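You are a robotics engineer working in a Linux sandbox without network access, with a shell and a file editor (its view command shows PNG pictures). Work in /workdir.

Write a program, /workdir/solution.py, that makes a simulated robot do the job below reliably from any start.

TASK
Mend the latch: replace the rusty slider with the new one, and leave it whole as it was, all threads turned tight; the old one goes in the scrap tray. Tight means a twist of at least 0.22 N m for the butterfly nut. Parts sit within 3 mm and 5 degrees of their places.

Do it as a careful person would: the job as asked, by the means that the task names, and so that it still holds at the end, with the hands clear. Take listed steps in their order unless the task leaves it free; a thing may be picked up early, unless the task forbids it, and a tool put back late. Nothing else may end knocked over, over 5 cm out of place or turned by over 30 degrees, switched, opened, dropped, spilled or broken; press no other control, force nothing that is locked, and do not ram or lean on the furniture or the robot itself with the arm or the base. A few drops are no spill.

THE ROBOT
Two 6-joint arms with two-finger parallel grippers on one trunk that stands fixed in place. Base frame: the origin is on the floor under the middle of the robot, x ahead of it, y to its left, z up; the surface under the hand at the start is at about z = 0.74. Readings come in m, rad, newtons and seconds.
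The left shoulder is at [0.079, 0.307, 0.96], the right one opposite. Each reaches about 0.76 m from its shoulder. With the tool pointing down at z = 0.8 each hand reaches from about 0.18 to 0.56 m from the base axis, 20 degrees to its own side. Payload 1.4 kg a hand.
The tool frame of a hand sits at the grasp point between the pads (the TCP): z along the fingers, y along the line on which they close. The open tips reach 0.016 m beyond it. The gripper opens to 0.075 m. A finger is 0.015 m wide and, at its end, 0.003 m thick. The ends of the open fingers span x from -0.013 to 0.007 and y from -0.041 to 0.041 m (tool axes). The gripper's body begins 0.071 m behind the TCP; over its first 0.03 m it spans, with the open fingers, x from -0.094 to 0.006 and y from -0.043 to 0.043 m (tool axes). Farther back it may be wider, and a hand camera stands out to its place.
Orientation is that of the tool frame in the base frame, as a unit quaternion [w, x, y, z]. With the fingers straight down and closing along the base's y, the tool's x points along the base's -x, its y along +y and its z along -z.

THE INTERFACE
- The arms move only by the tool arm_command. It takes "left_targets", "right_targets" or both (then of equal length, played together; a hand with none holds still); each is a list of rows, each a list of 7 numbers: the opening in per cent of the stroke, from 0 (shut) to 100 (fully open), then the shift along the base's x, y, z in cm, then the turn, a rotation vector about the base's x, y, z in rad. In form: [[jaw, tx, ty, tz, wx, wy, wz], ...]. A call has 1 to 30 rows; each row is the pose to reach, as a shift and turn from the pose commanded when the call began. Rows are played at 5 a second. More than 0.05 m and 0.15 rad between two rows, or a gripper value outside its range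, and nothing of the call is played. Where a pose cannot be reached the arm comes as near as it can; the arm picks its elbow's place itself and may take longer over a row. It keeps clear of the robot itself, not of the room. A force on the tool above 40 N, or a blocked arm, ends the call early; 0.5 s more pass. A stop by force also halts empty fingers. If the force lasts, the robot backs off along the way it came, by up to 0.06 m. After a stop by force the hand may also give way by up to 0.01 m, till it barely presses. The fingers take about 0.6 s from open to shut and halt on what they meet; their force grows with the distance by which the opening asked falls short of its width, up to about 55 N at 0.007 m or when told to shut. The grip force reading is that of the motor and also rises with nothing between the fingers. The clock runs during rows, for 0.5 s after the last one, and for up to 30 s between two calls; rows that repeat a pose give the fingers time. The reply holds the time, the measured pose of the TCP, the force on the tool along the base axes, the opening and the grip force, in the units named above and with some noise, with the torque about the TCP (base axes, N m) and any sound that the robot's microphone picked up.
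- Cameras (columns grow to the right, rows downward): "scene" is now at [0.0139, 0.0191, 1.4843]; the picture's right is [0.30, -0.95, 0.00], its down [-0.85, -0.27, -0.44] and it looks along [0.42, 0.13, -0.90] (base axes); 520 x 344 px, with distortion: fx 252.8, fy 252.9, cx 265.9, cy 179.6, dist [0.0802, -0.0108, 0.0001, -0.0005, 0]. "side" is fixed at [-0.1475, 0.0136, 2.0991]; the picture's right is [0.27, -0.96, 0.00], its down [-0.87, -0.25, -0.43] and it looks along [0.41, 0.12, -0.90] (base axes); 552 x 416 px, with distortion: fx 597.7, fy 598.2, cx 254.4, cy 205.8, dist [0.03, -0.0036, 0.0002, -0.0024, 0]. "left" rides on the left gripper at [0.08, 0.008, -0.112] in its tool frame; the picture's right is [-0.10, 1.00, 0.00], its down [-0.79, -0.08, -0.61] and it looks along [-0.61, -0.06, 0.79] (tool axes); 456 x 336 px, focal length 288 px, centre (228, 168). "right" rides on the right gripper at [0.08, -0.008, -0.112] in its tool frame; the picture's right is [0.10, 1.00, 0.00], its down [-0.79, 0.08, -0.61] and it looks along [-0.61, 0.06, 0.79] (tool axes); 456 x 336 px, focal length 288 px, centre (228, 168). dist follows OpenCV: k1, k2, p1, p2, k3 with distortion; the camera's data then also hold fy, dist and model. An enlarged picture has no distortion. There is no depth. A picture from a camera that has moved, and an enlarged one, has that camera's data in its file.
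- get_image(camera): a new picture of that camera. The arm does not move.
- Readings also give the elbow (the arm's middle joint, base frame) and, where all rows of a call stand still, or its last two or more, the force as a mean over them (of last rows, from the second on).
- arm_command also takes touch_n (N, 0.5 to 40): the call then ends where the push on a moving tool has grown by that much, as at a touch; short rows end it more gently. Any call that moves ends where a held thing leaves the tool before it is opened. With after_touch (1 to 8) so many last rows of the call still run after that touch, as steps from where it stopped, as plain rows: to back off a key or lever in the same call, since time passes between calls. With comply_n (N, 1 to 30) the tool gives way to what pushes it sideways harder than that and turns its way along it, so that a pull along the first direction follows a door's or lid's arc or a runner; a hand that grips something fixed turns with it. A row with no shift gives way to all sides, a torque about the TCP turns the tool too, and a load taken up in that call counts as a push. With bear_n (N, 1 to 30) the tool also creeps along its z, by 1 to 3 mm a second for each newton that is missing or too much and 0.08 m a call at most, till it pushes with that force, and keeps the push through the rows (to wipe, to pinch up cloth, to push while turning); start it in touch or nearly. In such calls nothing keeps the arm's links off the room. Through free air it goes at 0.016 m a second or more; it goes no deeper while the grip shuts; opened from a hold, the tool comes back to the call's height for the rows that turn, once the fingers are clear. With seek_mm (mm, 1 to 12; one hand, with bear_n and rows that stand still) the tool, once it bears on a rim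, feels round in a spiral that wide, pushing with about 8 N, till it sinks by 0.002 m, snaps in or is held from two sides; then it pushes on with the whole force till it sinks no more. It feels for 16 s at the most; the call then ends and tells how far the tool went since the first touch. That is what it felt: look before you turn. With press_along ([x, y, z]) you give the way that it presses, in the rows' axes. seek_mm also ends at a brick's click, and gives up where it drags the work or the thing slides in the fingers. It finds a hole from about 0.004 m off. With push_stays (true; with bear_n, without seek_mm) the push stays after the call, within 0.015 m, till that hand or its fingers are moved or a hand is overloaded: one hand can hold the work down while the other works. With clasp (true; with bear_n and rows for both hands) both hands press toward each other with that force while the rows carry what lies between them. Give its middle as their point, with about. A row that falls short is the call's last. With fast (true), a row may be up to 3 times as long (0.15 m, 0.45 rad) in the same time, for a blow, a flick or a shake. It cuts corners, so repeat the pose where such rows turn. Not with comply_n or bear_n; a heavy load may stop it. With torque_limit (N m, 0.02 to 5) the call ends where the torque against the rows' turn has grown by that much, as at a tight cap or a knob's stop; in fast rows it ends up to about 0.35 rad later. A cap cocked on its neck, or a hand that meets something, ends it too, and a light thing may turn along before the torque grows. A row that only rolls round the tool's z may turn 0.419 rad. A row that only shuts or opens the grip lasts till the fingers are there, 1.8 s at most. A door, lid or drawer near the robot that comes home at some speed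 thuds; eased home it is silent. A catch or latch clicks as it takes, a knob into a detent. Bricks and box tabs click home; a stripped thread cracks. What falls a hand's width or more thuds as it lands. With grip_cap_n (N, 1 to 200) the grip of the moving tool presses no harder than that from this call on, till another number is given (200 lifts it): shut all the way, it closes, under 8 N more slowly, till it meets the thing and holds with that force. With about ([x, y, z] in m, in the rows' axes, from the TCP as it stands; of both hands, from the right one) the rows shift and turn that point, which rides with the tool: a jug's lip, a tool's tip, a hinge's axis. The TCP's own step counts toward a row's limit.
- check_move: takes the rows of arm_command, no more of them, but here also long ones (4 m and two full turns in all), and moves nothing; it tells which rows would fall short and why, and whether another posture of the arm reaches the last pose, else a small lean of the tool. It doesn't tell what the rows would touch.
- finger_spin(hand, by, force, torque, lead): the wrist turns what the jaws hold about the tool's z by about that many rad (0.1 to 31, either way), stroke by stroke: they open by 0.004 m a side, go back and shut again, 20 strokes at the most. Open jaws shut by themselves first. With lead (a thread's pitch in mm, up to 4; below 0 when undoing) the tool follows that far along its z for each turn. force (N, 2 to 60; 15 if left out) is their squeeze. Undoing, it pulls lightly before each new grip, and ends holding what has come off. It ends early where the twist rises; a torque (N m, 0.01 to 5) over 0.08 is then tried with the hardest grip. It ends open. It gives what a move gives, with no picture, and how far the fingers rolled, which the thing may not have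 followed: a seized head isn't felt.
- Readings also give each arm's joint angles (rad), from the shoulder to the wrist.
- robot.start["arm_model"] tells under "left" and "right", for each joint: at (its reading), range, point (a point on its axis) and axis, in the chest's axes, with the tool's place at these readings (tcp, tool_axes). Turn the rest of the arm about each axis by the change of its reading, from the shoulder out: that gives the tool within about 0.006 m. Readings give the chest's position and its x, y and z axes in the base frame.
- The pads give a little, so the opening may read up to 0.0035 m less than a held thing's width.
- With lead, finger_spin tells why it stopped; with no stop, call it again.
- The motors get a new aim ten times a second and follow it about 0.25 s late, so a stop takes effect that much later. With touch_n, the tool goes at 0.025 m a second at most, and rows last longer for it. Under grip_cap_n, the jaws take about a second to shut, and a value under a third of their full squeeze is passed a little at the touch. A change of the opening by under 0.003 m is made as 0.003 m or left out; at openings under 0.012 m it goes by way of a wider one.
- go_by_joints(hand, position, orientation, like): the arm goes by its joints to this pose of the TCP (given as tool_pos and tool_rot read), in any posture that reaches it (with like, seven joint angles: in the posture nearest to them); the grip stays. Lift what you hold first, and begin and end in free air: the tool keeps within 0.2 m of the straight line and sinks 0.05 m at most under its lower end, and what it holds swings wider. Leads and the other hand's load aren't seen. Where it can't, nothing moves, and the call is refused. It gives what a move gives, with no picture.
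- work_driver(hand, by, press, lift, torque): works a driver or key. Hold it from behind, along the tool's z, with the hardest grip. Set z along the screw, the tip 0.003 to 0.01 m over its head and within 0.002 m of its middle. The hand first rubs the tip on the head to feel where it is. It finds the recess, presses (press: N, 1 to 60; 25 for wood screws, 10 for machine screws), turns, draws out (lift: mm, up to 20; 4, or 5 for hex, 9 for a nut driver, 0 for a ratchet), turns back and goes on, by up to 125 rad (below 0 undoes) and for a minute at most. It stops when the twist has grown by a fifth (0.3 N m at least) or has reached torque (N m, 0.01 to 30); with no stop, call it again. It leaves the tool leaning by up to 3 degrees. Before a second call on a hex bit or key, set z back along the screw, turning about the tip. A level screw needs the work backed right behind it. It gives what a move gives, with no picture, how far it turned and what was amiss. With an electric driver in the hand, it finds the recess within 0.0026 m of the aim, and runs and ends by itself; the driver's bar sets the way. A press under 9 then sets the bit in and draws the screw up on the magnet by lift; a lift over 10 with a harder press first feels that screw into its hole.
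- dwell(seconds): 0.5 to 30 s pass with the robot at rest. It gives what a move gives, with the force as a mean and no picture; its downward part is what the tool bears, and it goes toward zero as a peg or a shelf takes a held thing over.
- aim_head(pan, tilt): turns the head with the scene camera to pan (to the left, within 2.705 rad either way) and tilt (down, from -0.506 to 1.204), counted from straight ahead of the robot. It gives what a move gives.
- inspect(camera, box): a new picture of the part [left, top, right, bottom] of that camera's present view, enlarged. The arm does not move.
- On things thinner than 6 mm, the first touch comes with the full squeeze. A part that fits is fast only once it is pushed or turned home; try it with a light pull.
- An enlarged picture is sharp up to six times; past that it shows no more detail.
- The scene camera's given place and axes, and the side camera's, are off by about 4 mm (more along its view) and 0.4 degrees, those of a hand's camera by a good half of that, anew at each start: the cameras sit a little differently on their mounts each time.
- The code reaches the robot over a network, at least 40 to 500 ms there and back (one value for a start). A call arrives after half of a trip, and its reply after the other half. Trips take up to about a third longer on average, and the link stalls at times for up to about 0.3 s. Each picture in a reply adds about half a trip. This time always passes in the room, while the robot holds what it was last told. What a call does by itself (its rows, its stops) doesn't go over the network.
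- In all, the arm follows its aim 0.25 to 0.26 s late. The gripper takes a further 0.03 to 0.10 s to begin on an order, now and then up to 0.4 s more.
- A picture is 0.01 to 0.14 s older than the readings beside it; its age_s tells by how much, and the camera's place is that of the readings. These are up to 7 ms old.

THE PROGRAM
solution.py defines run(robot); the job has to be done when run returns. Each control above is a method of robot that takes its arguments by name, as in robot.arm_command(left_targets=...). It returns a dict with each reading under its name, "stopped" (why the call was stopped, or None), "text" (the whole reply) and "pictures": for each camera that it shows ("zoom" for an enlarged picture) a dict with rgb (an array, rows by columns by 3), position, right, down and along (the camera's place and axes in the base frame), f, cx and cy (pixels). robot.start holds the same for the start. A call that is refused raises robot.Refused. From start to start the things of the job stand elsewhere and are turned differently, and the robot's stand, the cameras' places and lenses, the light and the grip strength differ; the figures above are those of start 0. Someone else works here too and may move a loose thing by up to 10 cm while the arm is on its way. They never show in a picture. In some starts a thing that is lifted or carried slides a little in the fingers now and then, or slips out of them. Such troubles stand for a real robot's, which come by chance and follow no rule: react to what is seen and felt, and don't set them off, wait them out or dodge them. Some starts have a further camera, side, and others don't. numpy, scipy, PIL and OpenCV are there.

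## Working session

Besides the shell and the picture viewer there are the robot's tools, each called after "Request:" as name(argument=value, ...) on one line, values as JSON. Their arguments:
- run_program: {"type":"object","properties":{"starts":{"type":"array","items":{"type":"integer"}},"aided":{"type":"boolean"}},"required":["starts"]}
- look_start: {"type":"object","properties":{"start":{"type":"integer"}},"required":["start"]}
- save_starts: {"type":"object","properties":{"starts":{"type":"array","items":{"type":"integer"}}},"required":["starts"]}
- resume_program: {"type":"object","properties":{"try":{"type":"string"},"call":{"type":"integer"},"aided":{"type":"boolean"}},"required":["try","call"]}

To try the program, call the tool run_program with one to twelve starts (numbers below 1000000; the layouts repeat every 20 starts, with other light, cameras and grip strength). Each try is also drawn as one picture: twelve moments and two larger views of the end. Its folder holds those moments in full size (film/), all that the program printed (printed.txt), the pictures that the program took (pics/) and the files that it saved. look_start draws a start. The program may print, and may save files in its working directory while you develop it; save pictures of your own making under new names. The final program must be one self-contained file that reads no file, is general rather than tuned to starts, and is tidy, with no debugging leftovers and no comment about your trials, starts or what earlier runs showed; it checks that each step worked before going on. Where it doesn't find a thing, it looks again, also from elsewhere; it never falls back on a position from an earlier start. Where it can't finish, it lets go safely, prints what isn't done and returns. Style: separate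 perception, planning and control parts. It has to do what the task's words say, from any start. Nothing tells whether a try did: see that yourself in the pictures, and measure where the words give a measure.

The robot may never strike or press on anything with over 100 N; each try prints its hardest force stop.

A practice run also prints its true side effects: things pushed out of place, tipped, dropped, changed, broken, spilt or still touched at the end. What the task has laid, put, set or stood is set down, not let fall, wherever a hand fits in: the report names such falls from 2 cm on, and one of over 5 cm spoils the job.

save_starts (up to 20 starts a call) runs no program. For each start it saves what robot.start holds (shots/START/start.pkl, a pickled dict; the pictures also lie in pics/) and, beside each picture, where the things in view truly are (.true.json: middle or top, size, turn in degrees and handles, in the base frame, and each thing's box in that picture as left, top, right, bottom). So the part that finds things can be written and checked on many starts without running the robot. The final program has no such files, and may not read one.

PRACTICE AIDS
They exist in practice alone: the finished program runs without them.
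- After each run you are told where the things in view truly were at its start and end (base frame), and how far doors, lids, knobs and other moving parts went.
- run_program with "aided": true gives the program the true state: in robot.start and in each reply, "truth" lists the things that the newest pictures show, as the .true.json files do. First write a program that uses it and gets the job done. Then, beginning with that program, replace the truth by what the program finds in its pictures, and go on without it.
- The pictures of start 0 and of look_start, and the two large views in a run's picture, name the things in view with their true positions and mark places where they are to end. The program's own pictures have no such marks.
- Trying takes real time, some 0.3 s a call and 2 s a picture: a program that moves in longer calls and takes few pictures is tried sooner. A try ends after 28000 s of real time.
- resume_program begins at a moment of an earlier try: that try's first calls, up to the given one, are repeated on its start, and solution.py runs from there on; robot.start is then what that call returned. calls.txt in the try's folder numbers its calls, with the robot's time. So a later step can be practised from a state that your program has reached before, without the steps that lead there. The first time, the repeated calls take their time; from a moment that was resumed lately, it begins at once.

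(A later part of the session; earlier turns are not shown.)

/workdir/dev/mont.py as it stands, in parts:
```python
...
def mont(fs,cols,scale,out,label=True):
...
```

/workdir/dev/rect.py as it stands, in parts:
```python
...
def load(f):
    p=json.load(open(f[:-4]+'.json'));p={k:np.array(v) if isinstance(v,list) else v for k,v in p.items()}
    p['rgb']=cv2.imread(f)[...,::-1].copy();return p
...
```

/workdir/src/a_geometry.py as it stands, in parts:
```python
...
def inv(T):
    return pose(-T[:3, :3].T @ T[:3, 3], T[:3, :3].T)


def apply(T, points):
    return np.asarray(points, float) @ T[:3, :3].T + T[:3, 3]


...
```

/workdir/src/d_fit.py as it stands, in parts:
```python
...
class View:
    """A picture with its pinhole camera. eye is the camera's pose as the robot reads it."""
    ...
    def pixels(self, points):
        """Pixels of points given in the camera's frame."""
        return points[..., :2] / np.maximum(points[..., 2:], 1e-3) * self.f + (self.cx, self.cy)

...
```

```bash
cd /workdir && cat src/d_fit.py src/m_chain.py src/r_arm.py
```

```text
# ======================================================================================
# Perception 2: pictures, and fitting shapes to the edges in them
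# ======================================================================================

class View:
    """A picture with its pinhole camera. eye is the camera's pose as the robot reads it."""

    BINS = 12

    def __init__(self, picture):
        self.f, self.cx, self.cy = picture["f"], picture["cx"] - 0.5, picture["cy"] - 0.5
        self.rgb = np.ascontiguousarray(picture["rgb"], np.uint8)
        self.dist = np.array(picture.get("dist", np.zeros(5)), float)
        self.lens = np.array([[self.f, 0, self.cx], [0, picture.get("fy", self.f), self.cy], [0, 0, 1]])
        if self.dist.any():
            ideal = np.array([[self.f, 0, self.cx], [0, self.f, self.cy], [0, 0, 1]])
            self.rgb = cv2.undistort(self.rgb, self.lens, self.dist, None, ideal)
        self.height, self.width = self.rgb.shape[:2]
        axes = np.c_[picture["right"], picture["down"], picture["along"]]
        self.eye = pose(picture["position"], Rotation.from_matrix(axes).as_matrix())
        self.blind = np.zeros((self.height, self.width), bool)
        r, g, b = cv2.split(cv2.GaussianBlur(self.rgb.astype(np.float32), (0, 0), 0.7))
        self.colour = cv2.merge([(r + g + b) / 3, 1.3 * (r - g), 0.8 * (g - b)])
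        level = cv2.GaussianBlur((r + g + b) / 3, (0, 0), 2.0)[..., None] + 25
        self.du = cv2.Sobel(self.colour, cv2.CV_32F, 1, 0, scale=1 / 8) / level
        self.dv = cv2.Sobel(self.colour, cv2.CV_32F, 0, 1, scale=1 / 8) / level
        self._closeness = {}

    def pixels(self, points):
        """Pixels of points given in the camera's frame."""
        return points[..., :2] / np.maximum(points[..., 2:], 1e-3) * self.f + (self.cx, self.cy)

    def rays(self, pixels):
        flat = (np.asarray(pixels, float) - (self.cx, self.cy)) / self.f
        return np.concatenate([flat, np.ones_like(flat[..., :1])], axis=-1)

    def shows(self, pixels, border=2):
        u, v = np.rint(pixels).astype(int).T
        inside = (u >= border) & (u < self.width - border) & (v >= border) & (v < self.height - border)
        return inside & ~self.blind[v.clip(0, self.height - 1), u.clip(0, self.width - 1)]

    @staticmethod
    def clearness(contrast):
        return contrast ** 2 / (contrast ** 2 + 0.025 ** 2)

    def edges_across(self, pixels, normals, reach):
        """Offsets and clearness (0 to 1) of the edges met along each normal, within reach."""
        steps = np.arange(-reach - 0.5, reach + 0.75, 0.5)
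        at = (pixels[:, None] + steps[:, None] * normals[:, None]).astype(np.float32)
        du, dv = (cv2.remap(d, at[..., 0], at[..., 1], cv2.INTER_CUBIC) for d in (self.du, self.dv))
        nu, nv = normals[:, 0, None, None], normals[:, 1, None, None]
        across = np.linalg.norm(du * nu + dv * nv, axis=2)
        along = np.linalg.norm(dv * nu - du * nv, axis=2)
        before, here, after = across[:, :-2], across[:, 1:-1], across[:, 2:]
        peak = (here > before) & (here >= after)
        offsets = steps[1:-1] + 0.25 * ((after - before) / np.maximum(2 * here - before - after, 1e-9)).clip(-1, 1)
        aligned = (here ** 2 / (here ** 2 + along[:, 1:-1] ** 2 + 1e-12)) ** 4
        foremost = here / (cv2.dilate(here, np.ones((1, 11))) + 1e-9)
        return offsets, peak * aligned * self.clearness(here) * np.minimum(1, 2 * foremost) ** 2

    def closeness(self, blur):
        """For each edge direction, a map of how near a clear edge of that direction is."""
        if blur not in self._closeness:
            uu, vv, uv = ((a * b).sum(2) for a, b in ((self.du, self.du), (self.dv, self.dv), (self.du, self.dv)))
            angle = 0.5 * np.arctan2(2 * uv, uu - vv)
            contrast = np.sqrt(np.hypot(uu - vv, 2 * uv))
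            du, dv = ((contrast * f(angle) * 4000).astype(np.int16) for f in (np.cos, np.sin))
            edge = (cv2.Canny(du, dv, 60, 120, L2gradient=True) > 0) & ~self.blind
            maps = []
            for k in range(self.BINS):
                mine = edge & (np.abs(wrap(angle - k * np.pi / self.BINS, np.pi)) < np.pi / self.BINS)
                away = cv2.distanceTransform((~mine).astype(np.uint8), cv2.DIST_L2, 3).clip(0, 99)
                maps.append(np.where(self.blind, 0.25, np.exp(-0.5 * (away / blur) ** 2)))
            self._closeness[blur] = np.array(maps, np.float32)
        return self._closeness[blur]


def visible_edges(view, parts, T, covers=(), spacing=2.5, border=2):
    """Edge points and directions (own frame) of a group of (shape, pose) whose pose in the camera is T.

    covers are (shape, pose in the camera) of other things that may be in the way."""
    eye = inv(T)[:3, 3]
    points, tangents = [], []
    for shape, P in parts:
        p, t = shape.edges(apply(inv(P), eye))
        p, t = apply(P, p), t @ P[:3, :3].T
        pixels = view.pixels(apply(T, p))
        length = np.linalg.norm(view.pixels(apply(T, p + t * shape.step * MM)) - pixels, axis=1)
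        keep = np.diff(np.floor(np.cumsum(np.minimum(length / spacing, 1))), prepend=0) > 0
        keep &= view.shows(pixels, border) & (apply(T, p)[:, 2] > 0.03)
        points.append(p[keep])
        tangents.append(t[keep])
    points, tangents = np.vstack(points), np.vstack(tangents)
    hidden = np.zeros(len(points), bool)
    for shape, P in parts:
        hidden |= shape.hides(apply(inv(P), eye), apply(inv(P), points))
    for shape, P in covers:
        hidden |= shape.hides(inv(P)[:3, 3], apply(inv(P) @ T, points), 1.5 * MM)
    return points[~hidden], tangents[~hidden]


def outline_in(view, T, points, tangents):
    """Camera-frame points, their pixels and the normals of their edges in the picture."""
    seen = apply(T, points)
    pixels = view.pixels(seen)
    along = unit(view.pixels(apply(T, points + 1e-4 * tangents)) - pixels)
    return seen, pixels, np.c_[-along[:, 1], along[:, 0]]


def slide_scores(view, pixels, normals, reach, blur):
    """How well an outline meets the picture's edges when slid by up to reach pixels each way."""
    maps = np.pad(view.closeness(blur), ((0, 0), (2 * reach,) * 2, (2 * reach,) * 2), constant_values=0.25)
    bins = np.rint(np.arctan2(normals[:, 1], normals[:, 0]) / np.pi * view.BINS).astype(int) % view.BINS
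    corners = np.rint(pixels).astype(int).clip(-reach, (view.width + reach - 1, view.height + reach - 1)) + reach
    total = np.zeros((2 * reach + 1,) * 2, np.float32)
    for k, (u, v) in zip(bins, corners):
        total += maps[k, v:v + 2 * reach + 1, u:u + 2 * reach + 1]
    return total / max(len(bins), 1)


class Fit:
    """The pose of a group of shapes that best explains a picture, starting from a guess.

    eye and guess are poses in one frame. spread holds how far the guess may be off: three shifts,
    and three turns about pivot, along that frame's axes."""

    def __init__(self, view, eye, parts, guess, spread, pivot=None, covers=()):
        self.view, self.parts, self.guess = view, parts, guess
        self.to_camera = inv(eye)
        self.pivot = shift(*(guess[:3, 3] if pivot is None else pivot))
        self.spread = np.asarray(spread, float)
        self.covers = [(shape, self.to_camera @ P) for shape, P in covers]
        self.step, self.quality, self.count, self.doubt = np.zeros(6), 0.0, 0, self.spread
        self._solve()
        self.pose = self._moved(self.step)

    def _moved(self, step):
        return nudged(self.pivot, step) @ inv(self.pivot) @ self.guess

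    def _edges(self, step, spacing=2.5):
        return visible_edges(self.view, self.parts, self.to_camera @ self._moved(step), self.covers, spacing)

    def _outline(self, step, edges):
        """Pixels and normals of the edges, and how fast they move along the normals with the step."""
        T = self._moved(step)
        seen, pixels, normals = outline_in(self.view, self.to_camera @ T, *edges)
        way = np.c_[normals, -(normals * seen[:, :2]).sum(1) / seen[:, 2]] * self.view.f / seen[:, 2:]
        way = way @ self.to_camera[:3, :3]
        lever = apply(T, edges[0]) - self.pivot[:3, 3] - step[:3]
        return pixels, normals, np.c_[way, np.cross(lever, way)]

    def _starts(self):
        """The likeliest rough steps, found by sliding the outline over the picture at several turns."""
        edges = self._edges(self.step, 5.0)
        if len(edges[0]) < 8:
            return []
        pixels, normals, rates = self._outline(self.step, edges)
        firmness = np.diag(len(pixels) * 4 / self.spread ** 2)
        per_pixel = np.linalg.solve(rates.T @ rates + firmness / 20, rates.T @ normals)
        slid = np.linalg.lstsq(normals, rates, rcond=1e-3)[0]
        reach = int(np.clip(2.8 * np.linalg.norm(slid * self.spread, axis=1).max(), 5, 90))
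        wander = np.linalg.inv((slid * self.spread ** 2) @ slid.T + np.eye(2))
        grid = np.stack(np.meshgrid(*[np.arange(-reach, reach + 1)] * 2), axis=-1)
        cost = 0.006 * ((grid @ wander) * grid).sum(-1)
        warp = np.sqrt(np.mean((rates - normals @ slid) ** 2, axis=0)) * self.spread
        found = []
        for turn in np.linspace(-2.5, 2.5, 2 * min(int(warp[5] / 1.4 + 0.5), 8) + 3)[1:-1]:
            step = np.r_[np.zeros(5), turn * self.spread[5]]
            moved, turned, _ = self._outline(step, edges)
            scores = slide_scores(self.view, moved, turned, reach, 2.5) - cost - 0.006 * turn ** 2
            peaks = np.argwhere(scores >= cv2.dilate(scores, np.ones((7, 7))))
            found += [(scores[v, u], step + per_pixel @ grid[v, u]) for v, u in peaks]
        found.sort(key=lambda item: -item[0])
        return [step for score, step in found[:4] if score > 0.85 * found[0][0]]

    def _refine(self, step):
        for widths in ((4, 3, 3, 2), (2, 1.5, 1.5, 1.2), (1, 1, 1)):
            edges = self._edges(step)
            if len(edges[0]) < 8:
                return step, 0.0, 0, self.spread
            for width in widths:
                pixels, normals, rates = self._outline(step, edges)
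                offsets, clearness = self.view.edges_across(pixels, normals, round(2.5 * width) + 1)
                pull = clearness * np.exp(-0.5 * (offsets / width) ** 2)
                offset = offsets[np.arange(len(pull)), pull.argmax(1)]
                weight = pull.max(1) ** 2 / (pull.sum(1) + 0.05)
                normal = rates.T @ (rates * weight[:, None]) / 9 + np.diag(self.spread ** -2)
                step = step + np.linalg.solve(normal, rates.T @ (weight * offset) / 9 - step / self.spread ** 2)
        return step, float(weight.mean()), len(weight), np.sqrt(np.diag(np.linalg.inv(normal)))

    def _solve(self):
        tries = [self._refine(step) for step in self._starts()]
        if tries:
            self.step, self.quality, self.count, self.doubt = max(
                tries, key=lambda t: t[1] - 0.002 * np.sum((t[0] / self.spread) ** 2))


# ======================================================================================
# Planning 1: the reach of an arm
# ======================================================================================

# The hand's frame lies between the finger ends: z up the fingers, y along their closing line.
TOOL_TO_HAND = pose((0, 0, 16 * MM), np.diag([-1.0, 1.0, -1.0]))


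class Chain:
    """An arm: a swivel, three hinges in one upright plane, and a wrist that rolls and twists.

    Points in that plane are complex numbers: outward + 1j * height."""

    JOINTS = [0, 1, 3, 4, 5, 6]

    def __init__(self, model, chest):
        points = apply(chest, np.array(model["point"])[self.JOINTS])
        axes = unit(np.array(model["axis"])[self.JOINTS] @ chest[:3, :3].T)
        hand = chest @ frame(model["tcp"], model["tool_axes"]) @ TOOL_TO_HAND
        wrist = points[5] + axes[5] * (axes[5] @ (points[4] - points[5]))
        self.base = points[0] * (1, 1, 0)
        self.wrist = apply(inv(hand), wrist)
        out = unit((wrist - self.base) * (1, 1, 0))
        self.shoulder, elbow, knuckle, wrist = (np.array([*points[1:4], wrist]) - self.base) @ (out + 1j * UP)
        self.upper, self.fore = abs(elbow - self.shoulder), abs(knuckle - elbow)
        self.knuckle = (knuckle - wrist) * np.exp(1j * np.arctan2(out @ hand[:3, 2], hand[2, 2]))
        angles, _, own_axes = self.posture(hand)
        travel = (np.array(model["range"]) - np.array(model["at"])[:, None])[self.JOINTS]
        self.limits = angles[:, None] + np.sort(travel * np.sign((axes * own_axes).sum(1))[:, None])

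    def posture(self, T):
        """The six joints' angles, places and axes for one hand pose or an array of them."""
        x, y, z, at = np.moveaxis(T[..., :3, :], -1, 0)
        wrist = T[..., :3, :3] @ self.wrist + at
        out = unit((wrist - self.base) * (1, 1, 0))
        side, plane = np.cross(UP, out), out + 1j * UP
        nod = np.arctan2((out * z).sum(-1), z[..., 2])
        knuckle = ((wrist - self.base) * plane).sum(-1) + self.knuckle * np.exp(-1j * nod)
        span = knuckle - self.shoulder
        bend = np.arccos(np.clip((abs(span) ** 2 - self.upper ** 2 - self.fore ** 2) / (2 * self.upper * self.fore), -1, 1))
        lift = np.angle(span) + np.angle(self.upper + self.fore * np.exp(1j * bend))
        angles = [np.arctan2(out[..., 1], out[..., 0]), -lift, bend, nod + lift - bend,
                  -np.arcsin((side * z).sum(-1).clip(-1, 1)), np.arctan2((side * x).sum(-1), (side * y).sum(-1))]

        def spatial(flat):
            return (np.conj(flat)[..., None] * plane).real
        hinges = [self.base + spatial(p) for p in
                  (0j, self.shoulder, self.shoulder + self.upper * np.exp(1j * lift), knuckle)]
        axes = [spatial(1j), side, side, side, spatial(np.exp(-1j * nod)), z]
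        return np.stack(angles, -1), np.stack([*hinges, wrist, wrist], -2), np.stack(axes, -2)

    def jacobian(self, T):
        _, places, axes = self.posture(T)
        return np.c_[np.cross(axes, T[:3, 3] - places), axes].T

    def room(self, T):
        """How far (rad) the joints stay from their ends and from a straight elbow; below 0: out of reach."""
        angles = self.posture(T)[0]
        to_ends = np.minimum(angles - self.limits[:, 0], self.limits[:, 1] - angles).min(-1)
        return np.minimum(to_ends, (angles[..., 2] - 0.25) / 2)

    def bearing(self, T):
        return np.arctan2(T[1, 3] - self.base[1], T[0, 3] - self.base[0])

    def between(self, A, B, pace, swing=False):
        """Hand poses from A to B, straight or swinging round the swivel; the wrist never passes its ends."""
        def numbers(T):
            bearing, heading = self.bearing(T), yaw_of(T)
            place = (bearing, norm((T[:3, 3] - self.base)[:2]), T[2, 3]) if swing else T[:3, 3]
            return np.r_[place, bearing + wrap(heading - bearing), rotvec(spin(-heading) @ T)]

        def hand(n):
            place = self.base + (n[1] * np.cos(n[0]), n[1] * np.sin(n[0]), n[2]) if swing else n[:3]
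            return shift(*place) @ spin(n[3]) @ pose(turn=n[4:])
        a, b = numbers(A), numbers(B)
        length = norm((b - a)[:3] * (max(a[1], b[1]) if swing else 1, 1, 1))
        count = int(max(length / pace, norm((b - a)[3:]) / min(0.12, 15 * pace))) + 1
        return [hand(n) for n in np.linspace(a, b, count + 1)[1:]]

    @property
    def parked(self):
        """A hand pose beside the robot, out of the other arm's way and of the head's sight."""
        return shift(*self.base) @ spin(np.sign(self.base[1]) * 80 * DEG) @ shift(0.22, 0, TABLE + 0.25)


# ======================================================================================
# Control 1: one arm
# ======================================================================================

class Arm:
    """Moves a hand to true poses, though its joints are soft, stick, and are read with an error."""

    STROKE = 75 * MM
    STIFFNESS = np.array([80, 80, 80, 11, 11, 10])
    WIGGLES = np.array([7, 16, 19, 13, 12, 9]) * 1e-3 * np.array(list(itertools.product((1, -1), repeat=6)))[:32]

    def __init__(self, robot, side):
        self.robot, self.side = robot, side
        start = robot.start
        self.chain = Chain(start["arm_model"][side], frame(start["chest position"], start["chest axes"]))
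        self.note(start)
        self.command = self.read
        self.jaw = self.width
        self.error = np.zeros(6)  # from where the motors read the hand to where it truly is
        self.trim = np.zeros(6)  # from where the unloaded hand comes to rest to its command
        self.efforts = []  # forces (base axes) that the hand is to exert, each with its point (hand's frame)
        self.sounds = ""

    def note(self, reply):
        def value(name):
            return np.array(reply[f"{self.side}_{name}"], float)
        turn = Rotation.from_quat(np.roll(value("tool_rot"), -1)).as_matrix()
        self.read = pose(value("tool_pos"), turn) @ TOOL_TO_HAND
        self.width, self.force, self.torque = float(value("width")), value("ft_force"), value("ft_torque")

    @property
    def pose(self):
        """Where the hand truly is, as far as is known."""
        return nudged(self.read, self.error)

    def correct(self, true_pose):
        self.error = gap(self.read, true_pose)

    def command_for(self, target):
        """The command under which the hand rests at a true pose while it exerts its efforts."""
        aim = nudged(target, -self.error)
        wrench = sum((np.r_[force, np.cross(target[:3, :3] @ point, force)] for force, point in self.efforts), np.zeros(6))
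        jacobian = self.chain.jacobian(aim)
        return nudged(aim, self.trim + jacobian @ (jacobian.T @ wrench / self.STIFFNESS))

    def play(self, commands):
        self.sounds = ""
        for first in range(0, len(commands), 25):
            rows, chunk = [], commands[first:first + 25]
            for command in chunk:
                step = gap(self.command @ inv(TOOL_TO_HAND), command @ inv(TOOL_TO_HAND))
                rows.append(np.r_[np.clip(100 * self.jaw / self.STROKE, 0, 100), 100 * step[:3], step[3:]].tolist())
            try:
                reply = self.robot.arm_command(**{f"{self.side}_targets": rows})
            except self.robot.Refused as refusal:
                raise Trouble(f"a move of the {self.side} arm was refused: {refusal}") from refusal
            self.note(reply)
            self.command = chunk[-1]
            self.sounds += "".join(line for line in reply["text"].splitlines() if line.startswith("heard"))
            if reply["stopped"] or "out of reach" in reply["text"]:
                self.command = self.read
                raise Trouble(f"the {self.side} arm stopped: {reply['stopped'] or 'out of reach'}")

    def move(self, target, pace=20 * MM, swing=False):
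        """A plain move; it ends some millimetres off."""
        self.play(self.chain.between(self.command, self.command_for(target), pace, swing))

    def glide(self, *targets, pace=3 * MM):
        """An exact move: a wiggle, which leaves the finger ends nearly still, frees the joints from their friction."""
        commands = [self.command]
        for target in targets:
            commands += self.chain.between(commands[-1], self.command_for(target), pace)
        wiggles = self.WIGGLES @ self.chain.jacobian(commands[-1]).T
        wiggle = wiggles[np.linalg.norm(wiggles[:, :3], axis=1).argmin()]
        wiggle = wiggle * min(1, 0.027 / norm(wiggle[3:]))
        fading = [*np.linspace(2.6, 0.8, 11), 0]
        sizes = [1.8] * len(commands[1:]) + fading
        commands = commands[1:] + commands[-1:] * len(fading)
        self.play([nudged(command, wiggle * size * (-1) ** i) for i, (command, size) in enumerate(zip(commands, sizes))])

    def settle(self, target, within=0.8 * MM, pace=3 * MM):
        """Bring the hand, in free air, to a target, and learn the trim on the way."""
        for attempt in range(4):
            self.glide(target, pace=pace)
            miss = gap(self.pose, target)
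            self.trim += miss * (0.8 if norm(miss[:3]) > 2.5 * MM else 0.5)
            if norm(miss[:3]) < within * (1 + attempt / 3):
                break

    def set_jaw(self, width):
        self.jaw = width
        self.play([self.command] * 3)
```

```bash
cd /workdir && cat dev/x_base.py dev/x9.py dev/lib.py dev/build.py dev/show.py dev/mont.py; cat old/x_base.py
```

```text
import pickle,time
np.set_printoptions(precision=1,suppress=True,linewidth=200)
def fmt(T): return f'{T[:3,3]*1000} {rotvec(T)/DEG}'
class Spy:
    def __init__(s,r): s.r=r; s.start=r.start; s.Refused=r.Refused; s.n=0; s.last=r.start; s.log=[]; s.truth={t['name']:t for t in r.start.get('truth',[])}; s.t=0
    def __getattr__(s,k):
        def f(**kw):
            s.n+=1; s.last=x=getattr(s.r,k)(**kw); s.t=x.get('time',s.t)
            ex=[l for l in x['text'].split('\n') if not l.startswith(('time','left_','right_','chest','head','left joints','right joints','taken','stops so far')) and 'times; it has' not in l]
            if ex: print('   !!',s.n,k,ex)
            for p in (x.get('pictures') or {}).values():
                s.log.append(dict(n=s.n,pic=p,kw=kw,truth=x.get('truth'))); s.truth.update({t['name']:t for t in x.get('truth') or []})
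            return x
        return f
    def save(s): pickle.dump(s.log,open('log.pkl','wb'))
def run(robot):
    robot=Spy(robot); A=[Arm(robot,s) for s in('left','right')]
    for a in A: a.move(a.chain.parked,.035,True)
    robot.aim_head(pan=.35,tilt=1.05)
    p=robot.get_image(camera='scene')['pictures']['scene']; v=View(p)
    def zoom(P,r):
        c=apply(inv(v.eye),P); u,w=cv2.projectPoints(c[None],np.zeros(3),np.zeros(3),v.lens,v.dist)[0].ravel(); h=r*v.f/c[2]
        b=[int(max(0,u-h*1.5)),int(max(0,w-h)),int(min(v.width,u+h*1.5)),int(min(v.height,w+h))]
        robot.inspect(camera='scene',box=b)
    for x in (.28,.56):
        for y in (-.18,.2,.58): zoom((x,y,.74),.2)
    for n,r in (('latch plate',.14),('lock holder',.1),('slider',.12),('scrap tray',.15),('latch leaflet',.22),('radio leaflet',.22)):
        if n in robot.truth: zoom(robot.truth[n]['centre'],r); robot.log[-1]['of']=n
    robot.save()
import sys,glob,json,pickle,time
for f in sorted(glob.glob('/workdir/src/*.py')): exec(compile(open(f).read(),f,'exec'))
exec(open('/workdir/dev/x_base.py').read())
from rect import load
from mont import mont
def getlog(R): return {e['n']:e for e in pickle.load(open(glob.glob(f'/workdir/runs/{R}*/log.pkl')[0],'rb'))}
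def match(view,T,pts,tan,sig):
    seen,pix,nrm=outline_in(view,T,pts,tan)
    off,cl=view.edges_across(pix,nrm,max(2,round(2.5*sig)))
    w=cl*np.exp(-.5*(off/sig)**2)
    k=w.argmax(1);i=np.arange(len(k))
    r=off[i,k];wt=w[i,k]**2/(w.sum(1)+0.05)
    n3=np.c_[nrm,-(nrm*seen[:,:2]).sum(1)/seen[:,2]]*view.f/seen[:,2:]
    return r,wt,n3,seen
def draw(view,parts,T,s=2,covers=(),im=None,gamma=1):
    if im is None:
        im=cv2.resize(view.rgb[...,::-1],None,fx=s,fy=s,interpolation=cv2.INTER_CUBIC);im=(255*(im/255.)**gamma).astype('u1')
    pts,tan=visible_edges(view,parts,T,covers)
    if len(pts)==0: return im
    r,wt,_,_=match(view,T,pts,tan,1)
    for (u,v),w in zip(view.pixels(apply(T,pts)),wt):
        cv2.circle(im,(int((u+.5)*s),int((v+.5)*s)),1 if s>1.2 else 0,(0,255,0) if w>.3 else (255,0,255),-1)
    return im
def drawfit(f,s=1.5,**k): return draw(f.view,f.parts,f.to_camera@f.pose,s,f.covers,**k)
import sys,glob
fs=sorted(glob.glob('/workdir/src/*.py'))+[f'/workdir/dev/{a}.py' for a in sys.argv[1:]]
open('/workdir/solution.py','w').write(''.join(open(f).read() for f in fs))
compile(open('/workdir/solution.py').read(),'solution.py','exec')
import sys,pickle,glob,cv2,numpy as np
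from mont import mont
R=sys.argv[1]
L=pickle.load(open(glob.glob(f'/workdir/runs/{R}*/log.pkl')[0],'rb'))
ns=list(map(int,sys.argv[4:]));ims=[]
for e in L:
    if e['n'] in ns:
        im=e['pic']['rgb'][...,::-1].copy();cv2.putText(im,str(e['n']),(3,14),0,.5,(0,255,255));ims.append(im)
mont(ims,int(sys.argv[2]),float(sys.argv[3]),'/workdir/v/a.png')
import sys,cv2,numpy as np,os
def mont(fs,cols,scale,out,label=True):
    ims=[cv2.imread(f) if isinstance(f,str) else f for f in fs]
    h=max(i.shape[0] for i in ims);w=max(i.shape[1] for i in ims)
    T=[]
    for f,i in zip(fs,ims):
        t=np.zeros((h,w,3),np.uint8);t[:i.shape[0],:i.shape[1]]=i
        t=cv2.resize(t,None,fx=scale,fy=scale,interpolation=cv2.INTER_CUBIC if scale>1 else cv2.INTER_AREA)
        if isinstance(f,str) and label: cv2.putText(t,os.path.basename(f)[:-4],(3,14),0,0.5,(0,255,255),1)
        T.append(t)
    while len(T)%cols:T.append(T[0]*0)
    cv2.imwrite(out,np.vstack([np.hstack(T[i:i+cols]) for i in range(0,len(T),cols)]))
if __name__=='__main__':
    mont(sys.argv[4:],int(sys.argv[2]),float(sys.argv[3]),sys.argv[1])

import pickle,time
np.set_printoptions(precision=1,suppress=True,linewidth=200)
def fmt(T): return f'{T[:3,3]*1000} {rotvec(T)/DEG}'
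class Spy:
    def __init__(s,r): s.r=r; s.start=r.start; s.Refused=r.Refused; s.n=0; s.last=r.start; s.times=[]
    def __getattr__(s,k):
        def f(**kw):
            s.n+=1; t=time.time(); s.last=x=getattr(s.r,k)(**kw); s.times.append((s.n,k,time.time()-t,x.get('time')))
            ex=[l for l in x['text'].split('\n') if not l.startswith(('time','left_','right_','chest','head','left joints','right joints','taken','stops so far')) and 'times; it has' not in l]
            if ex: print('   !!',s.n,k,ex)
            return x
        return f
class X:
    def __init__(s,robot):
        s.robot=robot=Spy(robot); s.L=Arm(robot,'left'); s.R=Arm(robot,'right'); s.log=[]
        s.truth={t['name']:t for t in robot.start.get('truth',[])}
    def tp(s,n,dy=0):
        t=s.truth[n]; return pose((*t['centre'][:2],t['foot_top_z'][0]),(0,0,(t['yaw']+dy)*DEG))
    def pic(s,a,box=None):
        r=s.robot.get_image(camera=a.side) if box is None else s.robot.inspect(camera=a.side,box=box)
        s.truth.update({t['name']:t for t in r.get('truth',[])})
        p=list(r['pictures'].values())[0]
        if a.mount is not None: a.read=View(p).eye@inv(a.given)
        s.log.append(dict(n=s.robot.n,pic=p,read=a.read,angles=a.angles,width=a.width,mount=a.mount,pose=a.pose,truth=r.get('truth')))
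        return View(p)
    def calib(s,a):
        v=s.pic(a,[114,90,342,258]); M=inv(a.read)@v.eye
        g=gripper_shape(a.width); g.solids=[]
        f=Fit(v,M,[(g,np.eye(4))],np.eye(4),[.003]*3+[.002]*3)
        a.mount=inv(f.pose)@M; a.given=M; print('calib',f.quality,fmt(f.pose))
    def fix(s,a,G,parts,wide=1,covers=()):
        v=s.pic(a); H=a.pose
        f=Fit(v,H@a.mount,parts,G,np.array([.004]*3+[1*DEG,1*DEG,1.5*DEG])*wide,H[:3,3],[(gripper_shape(a.width),H)]+[(c,H@P) for c,P in covers])
        a.correct(G@inv(f.pose)@H); s.log[-1].update(pose=a.pose,G=G)
        print(s.robot.n,'fix q %.2f n %d'%(f.quality,f.count),'err',a.error[:3]*1000,a.error[3:]/DEG,'doubt',f.doubt[:3]*1e4,'hand',fmt(inv(G)@a.pose))
        assert f.quality>.3
        return v
    def held(s,a,name,P,v=None):
        v=v or s.pic(a)
        f=Fit(v,a.mount,[(SHAPES[name],np.eye(4))],P,[.002,.001,.002,1*DEG,3*DEG,1*DEG],(0,0,0.005),[(gripper_shape(a.width),np.eye(4))])
        print('held',name,'q %.2f'%f.quality,f.count,fmt(f.pose),'exp',fmt(P)); return f.pose
    def say(s,a,G,t=''):
        print(s.robot.n,t,'at',fmt(inv(G)@a.pose),'lag',gap(a.read,a.aim)[:3]*1000,'F',a.force,'w %.1f'%(a.width*1000),s.robot.last.get(a.side+'_gripper_force'))
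    def save(s): pickle.dump(s.robot.times,open('times.pkl','wb')); pickle.dump(s.log,open('log.pkl','wb'))
def group(names): return [(SHAPES[n],SEATS[n]) for n in names]
def jl(a):
    q=a.chain.solve(a.read);T,J=a.chain.forward(q);M=a.torque+np.cross(T[:3,2]*.016,a.force)
    return f'jlag {(a.chain.solve(a.aim)-q)*1000} tau {np.round(-10*J.T@np.r_[a.force,M],1)}'
```

View /workdir/start0/pics/000_scene.png

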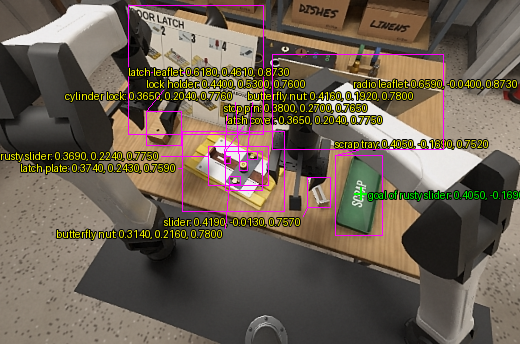

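```bash
cd /workdir && cat runs/018_start26/calls.txt | head -30; cd dev && python3 show.py 018_start26 3 0.9 4 5 6 7 8 9 10; cat ../old/x6.py; cat ../old/x7.py; cat ../old/x8.py
```

```text
1 3.1 s arm_command
2 8.5 s arm_command
3 10.0 s aim_head
4 10.2 s get_image
5 10.6 s inspect
6 10.9 s inspect
7 11.2 s inspect
8 11.6 s inspect
9 11.9 s inspect
10 12.3 s inspect
11 12.7 s inspect
12 13.1 s inspect
13 13.4 s inspect
14 13.7 s inspect
def run(robot):
    x=X(robot); a=x.L; robot=x.robot
    G=pose((.385,.276,.74),(0,0,-84*DEG)); Hd=shift(.44,.53,.74)
    v=x.pic(a); a.given=inv(a.read)@v.eye; a.mount=shift(-.0012,-.0007,.003)@a.given
    a.error=np.r_[.001,.0035,.0013,.0*DEG,-3.2*DEG,.4*DEG]
    names=['plate','cover','near nut','far nut']
    sc=View(robot.get_image(camera='scene')['pictures']['scene'])
    def head(P,w=44,show=()):
        u,v=sc.pixels(apply(inv(sc.eye),P)); r=robot.inspect(camera='scene',box=[int(u-w),int(v-w*.66),int(u+w),int(v+w*.66)])
        x.log.append(dict(n=robot.n,pic=r['pictures']['zoom'],truth=r['truth'])); print(robot.n,[(t['name'],t['centre'],t['yaw'],t['tilt'],t['foot_top_z']) for t in r['truth'] if t['name'] in show])
    try:
      seat=G@SEATS['rusty slider']; grip=shift(-.102,0,.010)@spin(90*DEG)
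      a.jaw=.03
      a.settle(seat@shift(-.016,0,.035)@grip); x.fix(a,G,group(names))
      a.glide(seat@shift(-.016)@grip,5*MM); a.set_jaw(0); x.say(a,G,'shut')
      a.settle(seat@grip,pace=3*MM); x.say(a,G,'home'); x.fix(a,G,group(names))
      a.set_jaw(.02); a.move(shift(z=.06)@a.pose)
      head(apply(G,[0,0,.02]),show=['rusty slider','latch plate'])
      names.append('rusty slider')
      print('CALL',robot.n)
      hp=[(SHAPES['holder'],np.eye(4)),(SHAPES['lock'],shift(.026,0,.005)),(SHAPES['pin'],shift(-.026,0,.021))]
      for name,gz,hx,sh,rims in (('pin',23,-26,19,(18,12)),('lock',38,26,35,(35,14,8))):
        park=Hd@shift(hx*MM,0,(40-sh)*MM); grip=shift(z=gz*MM)@spin(90*DEG); seat=G@SEATS[name]
        a.jaw=.035
        a.move(shift(z=.06)@park@grip); x.fix(a,Hd,hp,1.5)
        a.glide(shift(z=.02)@park@grip,.01); x.fix(a,Hd,hp)
        a.settle(park@grip,pace=4*MM,within=.001)
        a.set_jaw(0); x.say(a,Hd,'shut'); x.fix(a,Hd,hp); hp.pop()
        P=inv(a.pose)@park
        a.glide(shift(z=.045)@park@grip,4*MM); x.say(a,Hd,'up')
        P=x.held(a,name,P,x.pic(a,[152,60,304,172]))
        a.move(shift(z=.06)@seat@inv(P)); x.fix(a,G,group(names),1.5,[(SHAPES[name],P)])
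        a.settle(shift(z=(sh+4)*MM)@seat@inv(P),within=.001); x.fix(a,G,group(names),.5,[(SHAPES[name],P)])
        foot=lambda:(inv(seat)@a.pose@P)[:3,3]
        for rim in rims:
            for k in range(8):
                if foot()[2]<(rim-2.5)*MM: break
                a.glide(shift(z=(rim-6)*MM)@seat@inv(P)); print(robot.n,'rim',rim,'foot',foot()*1000,jl(a))
                miss=gap(a.aim,a.read); a.aim=shift(*(.6*miss[:2]))@a.aim
            else: raise Trouble
        x.fix(a,G,group(names),.5,[(SHAPES[name],P)])
        for z in (0,-4,-8,-12,-18):
            a.glide(shift(z=z*MM)@seat@inv(P)); print(robot.n,'down',z,'foot',foot()*1000,a.force,jl(a))
            if z in(0,-18): head(apply(G,[0,0,.02]),show=['stop pin','cylinder lock','latch plate'])
        for z in (0,2,4):
            a.glide(shift(z=z*MM)@seat@inv(P)); print(robot.n,'pull',z,'foot',foot()*1000,a.force,jl(a))
        a.glide(seat@inv(P))
        a.set_jaw(.04); names.append(name)
        a.move(shift(z=.05)@a.pose)
        head(apply(G,[0,0,.02]),show=['stop pin','cylinder lock','latch plate','rusty slider'])
        print('CALL',robot.n)
    finally: x.save()
def run(robot):
    x=X(robot); a=x.L; robot=x.robot
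    G=pose((.385,.276,.74),(0,0,-84*DEG)); Hd=shift(.44,.53,.74)
    v=x.pic(a); a.given=inv(a.read)@v.eye; a.mount=shift(-.0012,-.0007,.003)@a.given
    a.error=np.r_[.001,.0035,.0013,.0*DEG,-3.2*DEG,.4*DEG]
    names=['plate','cover','near nut','far nut']
    sc=View(robot.get_image(camera='scene')['pictures']['scene'])
    def head(P,w=44,show=()):
        u,v=sc.pixels(apply(inv(sc.eye),P)); r=robot.inspect(camera='scene',box=[int(u-w),int(v-w*.66),int(u+w),int(v+w*.66)])
        x.log.append(dict(n=robot.n,pic=r['pictures']['zoom'],truth=r['truth'])); print(robot.n,[(t['name'],t['centre'],t['yaw'],t['tilt'],t['foot_top_z']) for t in r['truth'] if t['name'] in show])
    try:
      names.append('rusty slider'); a.jaw=0; a.error=np.r_[.002,.0009,.0013,-.3*DEG,-3*DEG,.5*DEG]
      a.aim=a.chain.forward(a.chain.solve(a.read)+np.array([.2,13.5,7.8,-17.3,.7,-.2])*1e-3)[0]
      hp=[(SHAPES['holder'],np.eye(4)),(SHAPES['lock'],shift(.026,0,.005))]
      for name,gz,hx,sh,rims in (('pin',23,-26,19,(18,12)),('lock',38,26,35,(35,14))):
        park=Hd@shift(hx*MM,0,(40-sh)*MM); grip=shift(z=gz*MM)@spin(90*DEG); seat=G@SEATS[name]
        foot=lambda:(inv(seat)@a.pose@P)[:3,3]
        if name=='pin':
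          P=inv(a.pose)@seat@shift(z=.012); x.held(a,name,P,x.pic(a,[152,60,304,172])); x.fix(a,G,group(names),.5,[(SHAPES[name],P)])
        else:
          a.jaw=.035
          a.move(shift(z=.06)@park@grip); x.fix(a,Hd,hp,1.5)
          a.glide(shift(z=.02)@park@grip,.01); x.fix(a,Hd,hp)
          a.settle(park@grip,pace=4*MM,within=.001)
          a.set_jaw(0); x.say(a,Hd,'shut'); x.fix(a,Hd,hp); hp.pop()
          P=inv(a.pose)@park
          a.glide(shift(z=.045)@park@grip,4*MM); x.say(a,Hd,'up')
          P=x.held(a,name,P,x.pic(a,[152,60,304,172]))
          a.move(shift(z=.06)@seat@inv(P)); x.fix(a,G,group(names),1.5,[(SHAPES[name],P)])
          a.settle(shift(z=(sh+4)*MM)@seat@inv(P),within=.001); x.fix(a,G,group(names),.5,[(SHAPES[name],P)])
          for rim in rims:
            for k in range(5):
                if foot()[2]<(rim-2.5)*MM: break
                a.glide(shift(z=(rim-6-k)*MM)@seat@inv(P)); print(robot.n,'rim',rim,'foot',foot()*1000,jl(a))
                miss=gap(a.aim,a.read); a.aim=shift(*(.6*miss[:2]))@a.aim
        for z in (2,-2,-6,-10,-14,-18,-24,-30):
            a.glide(shift(z=z*MM)@seat@inv(P)); print(robot.n,'down',z,'foot',foot()*1000,a.force,jl(a))
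            if z in(-6,-30): head(apply(G,[0,0,.02]),show=['stop pin','cylinder lock','latch plate'])
        for z in (0,2,4):
            a.glide(shift(z=z*MM)@seat@inv(P),.005); print(robot.n,'pull',z,'foot',foot()*1000,a.force,jl(a))
        a.glide(seat@inv(P))
        a.set_jaw(.04); names.append(name)
        a.move(shift(z=.05)@a.pose)
        head(apply(G,[0,0,.02]),show=['stop pin','cylinder lock','latch plate','rusty slider'])
        print('CALL',robot.n)
    finally: x.save()
def run(robot):
    x=X(robot); a=x.L; robot=x.robot
    G=x.tp('latch plate')
    x.R.move(pose((.25,-.35,.95))); x.calib(a)
    names=['plate','cover','near nut','far nut','rusty slider','lock','pin']
    def tr(): print([(t['name'],t['centre'],t['yaw'],t['foot_top_z']) for t in robot.get_image(camera='scene')['truth'] if t['name'] in ('butterfly nut','latch plate')])
    try:
      for name in ('near nut','far nut'):
        a.jaw=.055
        T=G@SEATS[name]@shift(z=.010)@spin(90*DEG)
        a.move(shift(z=.06)@T); x.fix(a,G,group(names),2)
        a.settle(shift(z=.025)@T,within=.001); x.fix(a,G,group(names))
        a.settle(T,pace=.004,within=.001); a.set_jaw(0); x.say(a,G,'shut'); y0=yaw_of(a.read); x.pic(a)
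        if name=='near nut':
          print(robot.finger_spin(hand='left',by=1.2,torque=.33,force=30,lead=1.0)['text']); a.note(robot.last); a.aim=a.read; tr()
        else:
          for s in range(-100,-1900,-100):
            a.play(a.path(T@spin(s*.001),.01)[-1:]*4); print(robot.n,name,s,'turned %.0f'%((yaw_of(a.read)-y0)*1000),'lag %.0f'%((yaw_of(a.aim)-yaw_of(a.read))*1000),'Mz %.2f'%a.torque[2],'w %.1f'%(a.width*1000),jl(a))
            if s%600==0: tr()
        a.set_jaw(.055); a.move(shift(z=.05)@a.pose); x.pic(a); tr()
    finally: x.save()
```

View /workdir/v/a.png

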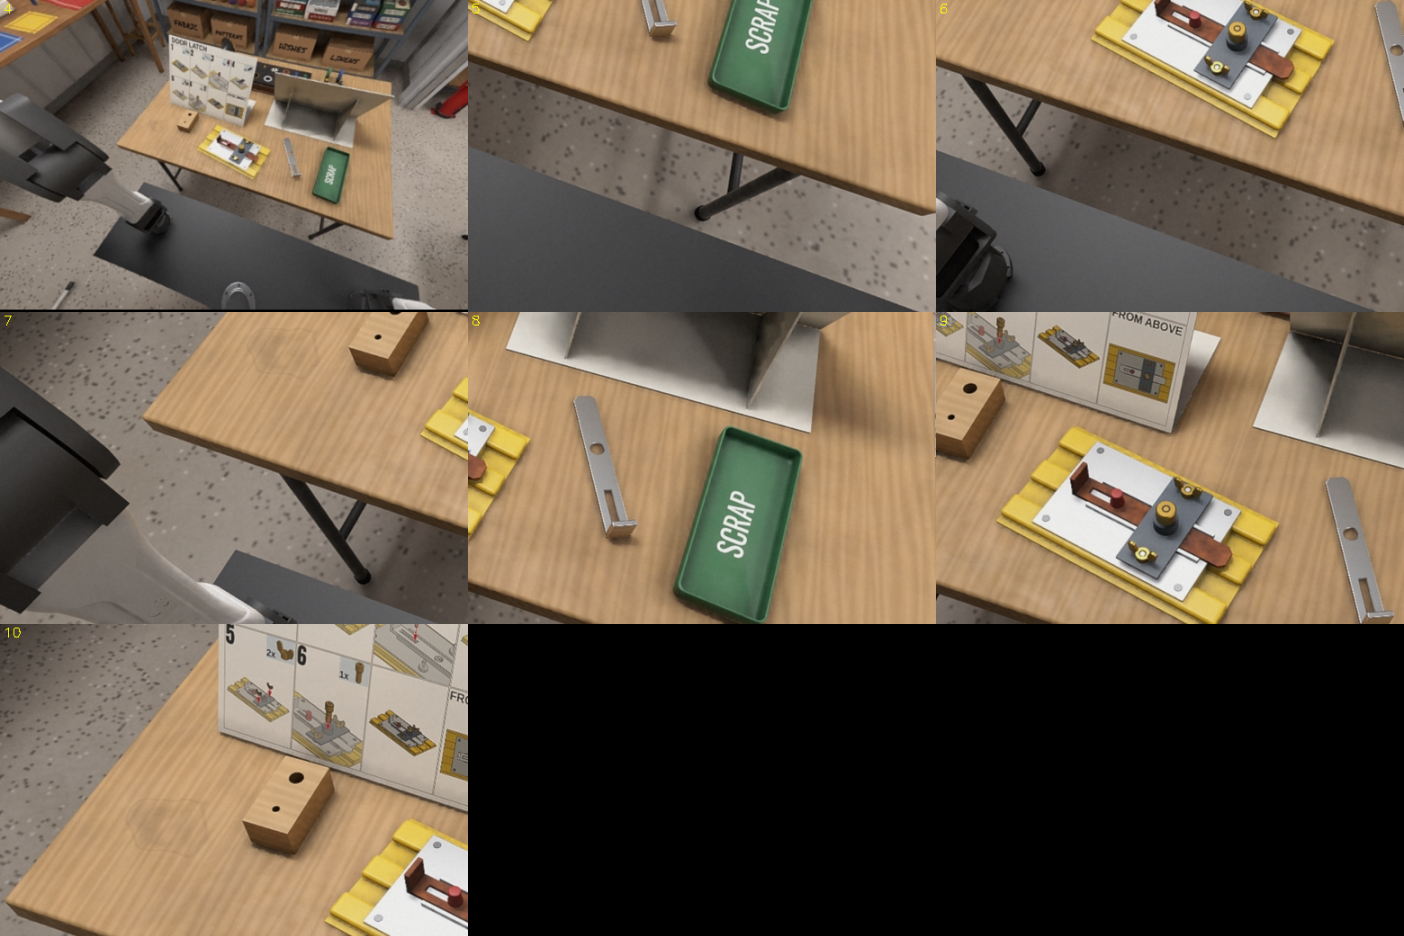

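```bash
cd /workdir && cat old/x5.py; cat > dev/t.py <<'E'
from lib import *
ims=[]
for s in range(20):
    st=pickle.load(open(f'/workdir/shots/{s}/start.pkl','rb'))
    v=View(st['pictures'].get('side',st['pictures']['scene']))
    g=.004
    X,Y=np.meshgrid(np.arange(.85,.05,-g),np.arange(.9,-.5,-g),indexing='ij')
    px=v.pixels(apply(inv(v.eye),np.stack([X,Y,X*0+.74],-1))).astype('f4')
    im=cv2.remap(v.rgb,px[...,0],px[...,1],cv2.INTER_LINEAR)[...,::-1].copy(); cv2.putText(im,str(s),(3,14),0,.5,(0,255,255)); ims.append(im)
mont(ims,4,1,'/workdir/v/a.png')
T=json.load(open(glob.glob('/workdir/shots/3/pics/*scene*.true.json')[0]))
print(str(T)[:1500])
E
cd dev && python3 t.py
```

```text
def run(robot):
    x=X(robot); a=x.L; rng=np.random.default_rng(0); robot=x.robot
    x.R.move(pose((.25,-.35,.95)))
    T=pose((.39,.307,.87)); a.move(T); q0=a.angles
    def st(U,n=1,**k):
        a.play([blend(a.aim,U,(i+1)/n) for i in range(n)],**k); print((U[:3,3]-T[:3,3])*1000,gap(T,a.read)*1000,(a.chain.solve(U)-a.chain.solve(T))*1000,(a.angles-q0)*1000,robot.last['time'])
    print('same')
    for k in range(8): st(T)
    print('y')
    for k in [*range(12),*range(12,-1,-1)]: st(shift(y=k*.0004)@T)
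    print('x')
    for k in [*range(12),*range(12,-1,-1)]: st(shift(x=k*.0008)@T)
    print('z')
    for k in range(12): st(shift(z=-k*.002)@T,3)
    x.save()
{'time_s': 0.0, 'things': [{'name': 'latch plate', 'centre': [0.408, 0.293, 0.759], 'size': [0.3, 0.176, 0.038], 'yaw': -73.0, 'tilt': 0, 'foot_top_z': [0.74, 0.778], 'box': [180, 164, 253, 205]}, {'name': 'slider', 'centre': [0.472, 0.045, 0.757], 'size': [0.21, 0.03, 0.034], 'yaw': 29.0, 'tilt': 0, 'foot_top_z': [0.74, 0.774]}, {'name': 'latch cover', 'centre': [0.419, 0.255, 0.775], 'size': [0.056, 0.134, 0.02], 'yaw': -73.0, 'tilt': 0, 'foot_top_z': [0.765, 0.785], 'box': [221, 166, 235, 195]}, {'name': 'stop pin', 'centre': [0.4, 0.32, 0.765], 'size': [0.018, 0.018, 0.039], 'yaw': -73.0, 'tilt': 0, 'foot_top_z': [0.746, 0.785], 'box': [209, 177, 214, 183]}, {'name': 'butterfly nut', 'centre': [0.369, 0.24, 0.78], 'size': [0.038, 0.016, 0.022], 'yaw': -73.0, 'tilt': 0, 'foot_top_z': [0.769, 0.791], 'box': [222, 187, 232, 192]}, {'name': 'butterfly nut', 'centre': [0.469, 0.27, 0.78], 'size': [0.038, 0.016, 0.022], 'yaw': -73.0, 'tilt': 0, 'foot_top_z': [0.769, 0.791], 'box': [222, 166, 232, 171]}, {'name': 'cylinder lock', 'centre': [0.419, 0.255, 0.776], 'size': [0.024, 0.024, 0.053], 'yaw': -73.0, 'tilt': 0, 'foot_top_z': [0.75, 0.803], 'box': [223, 172, 230, 180]}, {'name': 'rusty slider', 'centre': [0.414, 0.274, 0.775], 'size': [0.21, 0.03, 0.034], 'yaw': -73.0, 'tilt': 0, 'foot_top_z': [0.758, 0.792], 'box': [195, 176, 249, 186]}, {'name': 'scrap', 'top': [0.451, -0.136, 0.744], 'size': [0.094, 0.244], 'yaw': -104.0}, {'name': 'lock holder', 'centre': [0.49, 0.58, 0
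```

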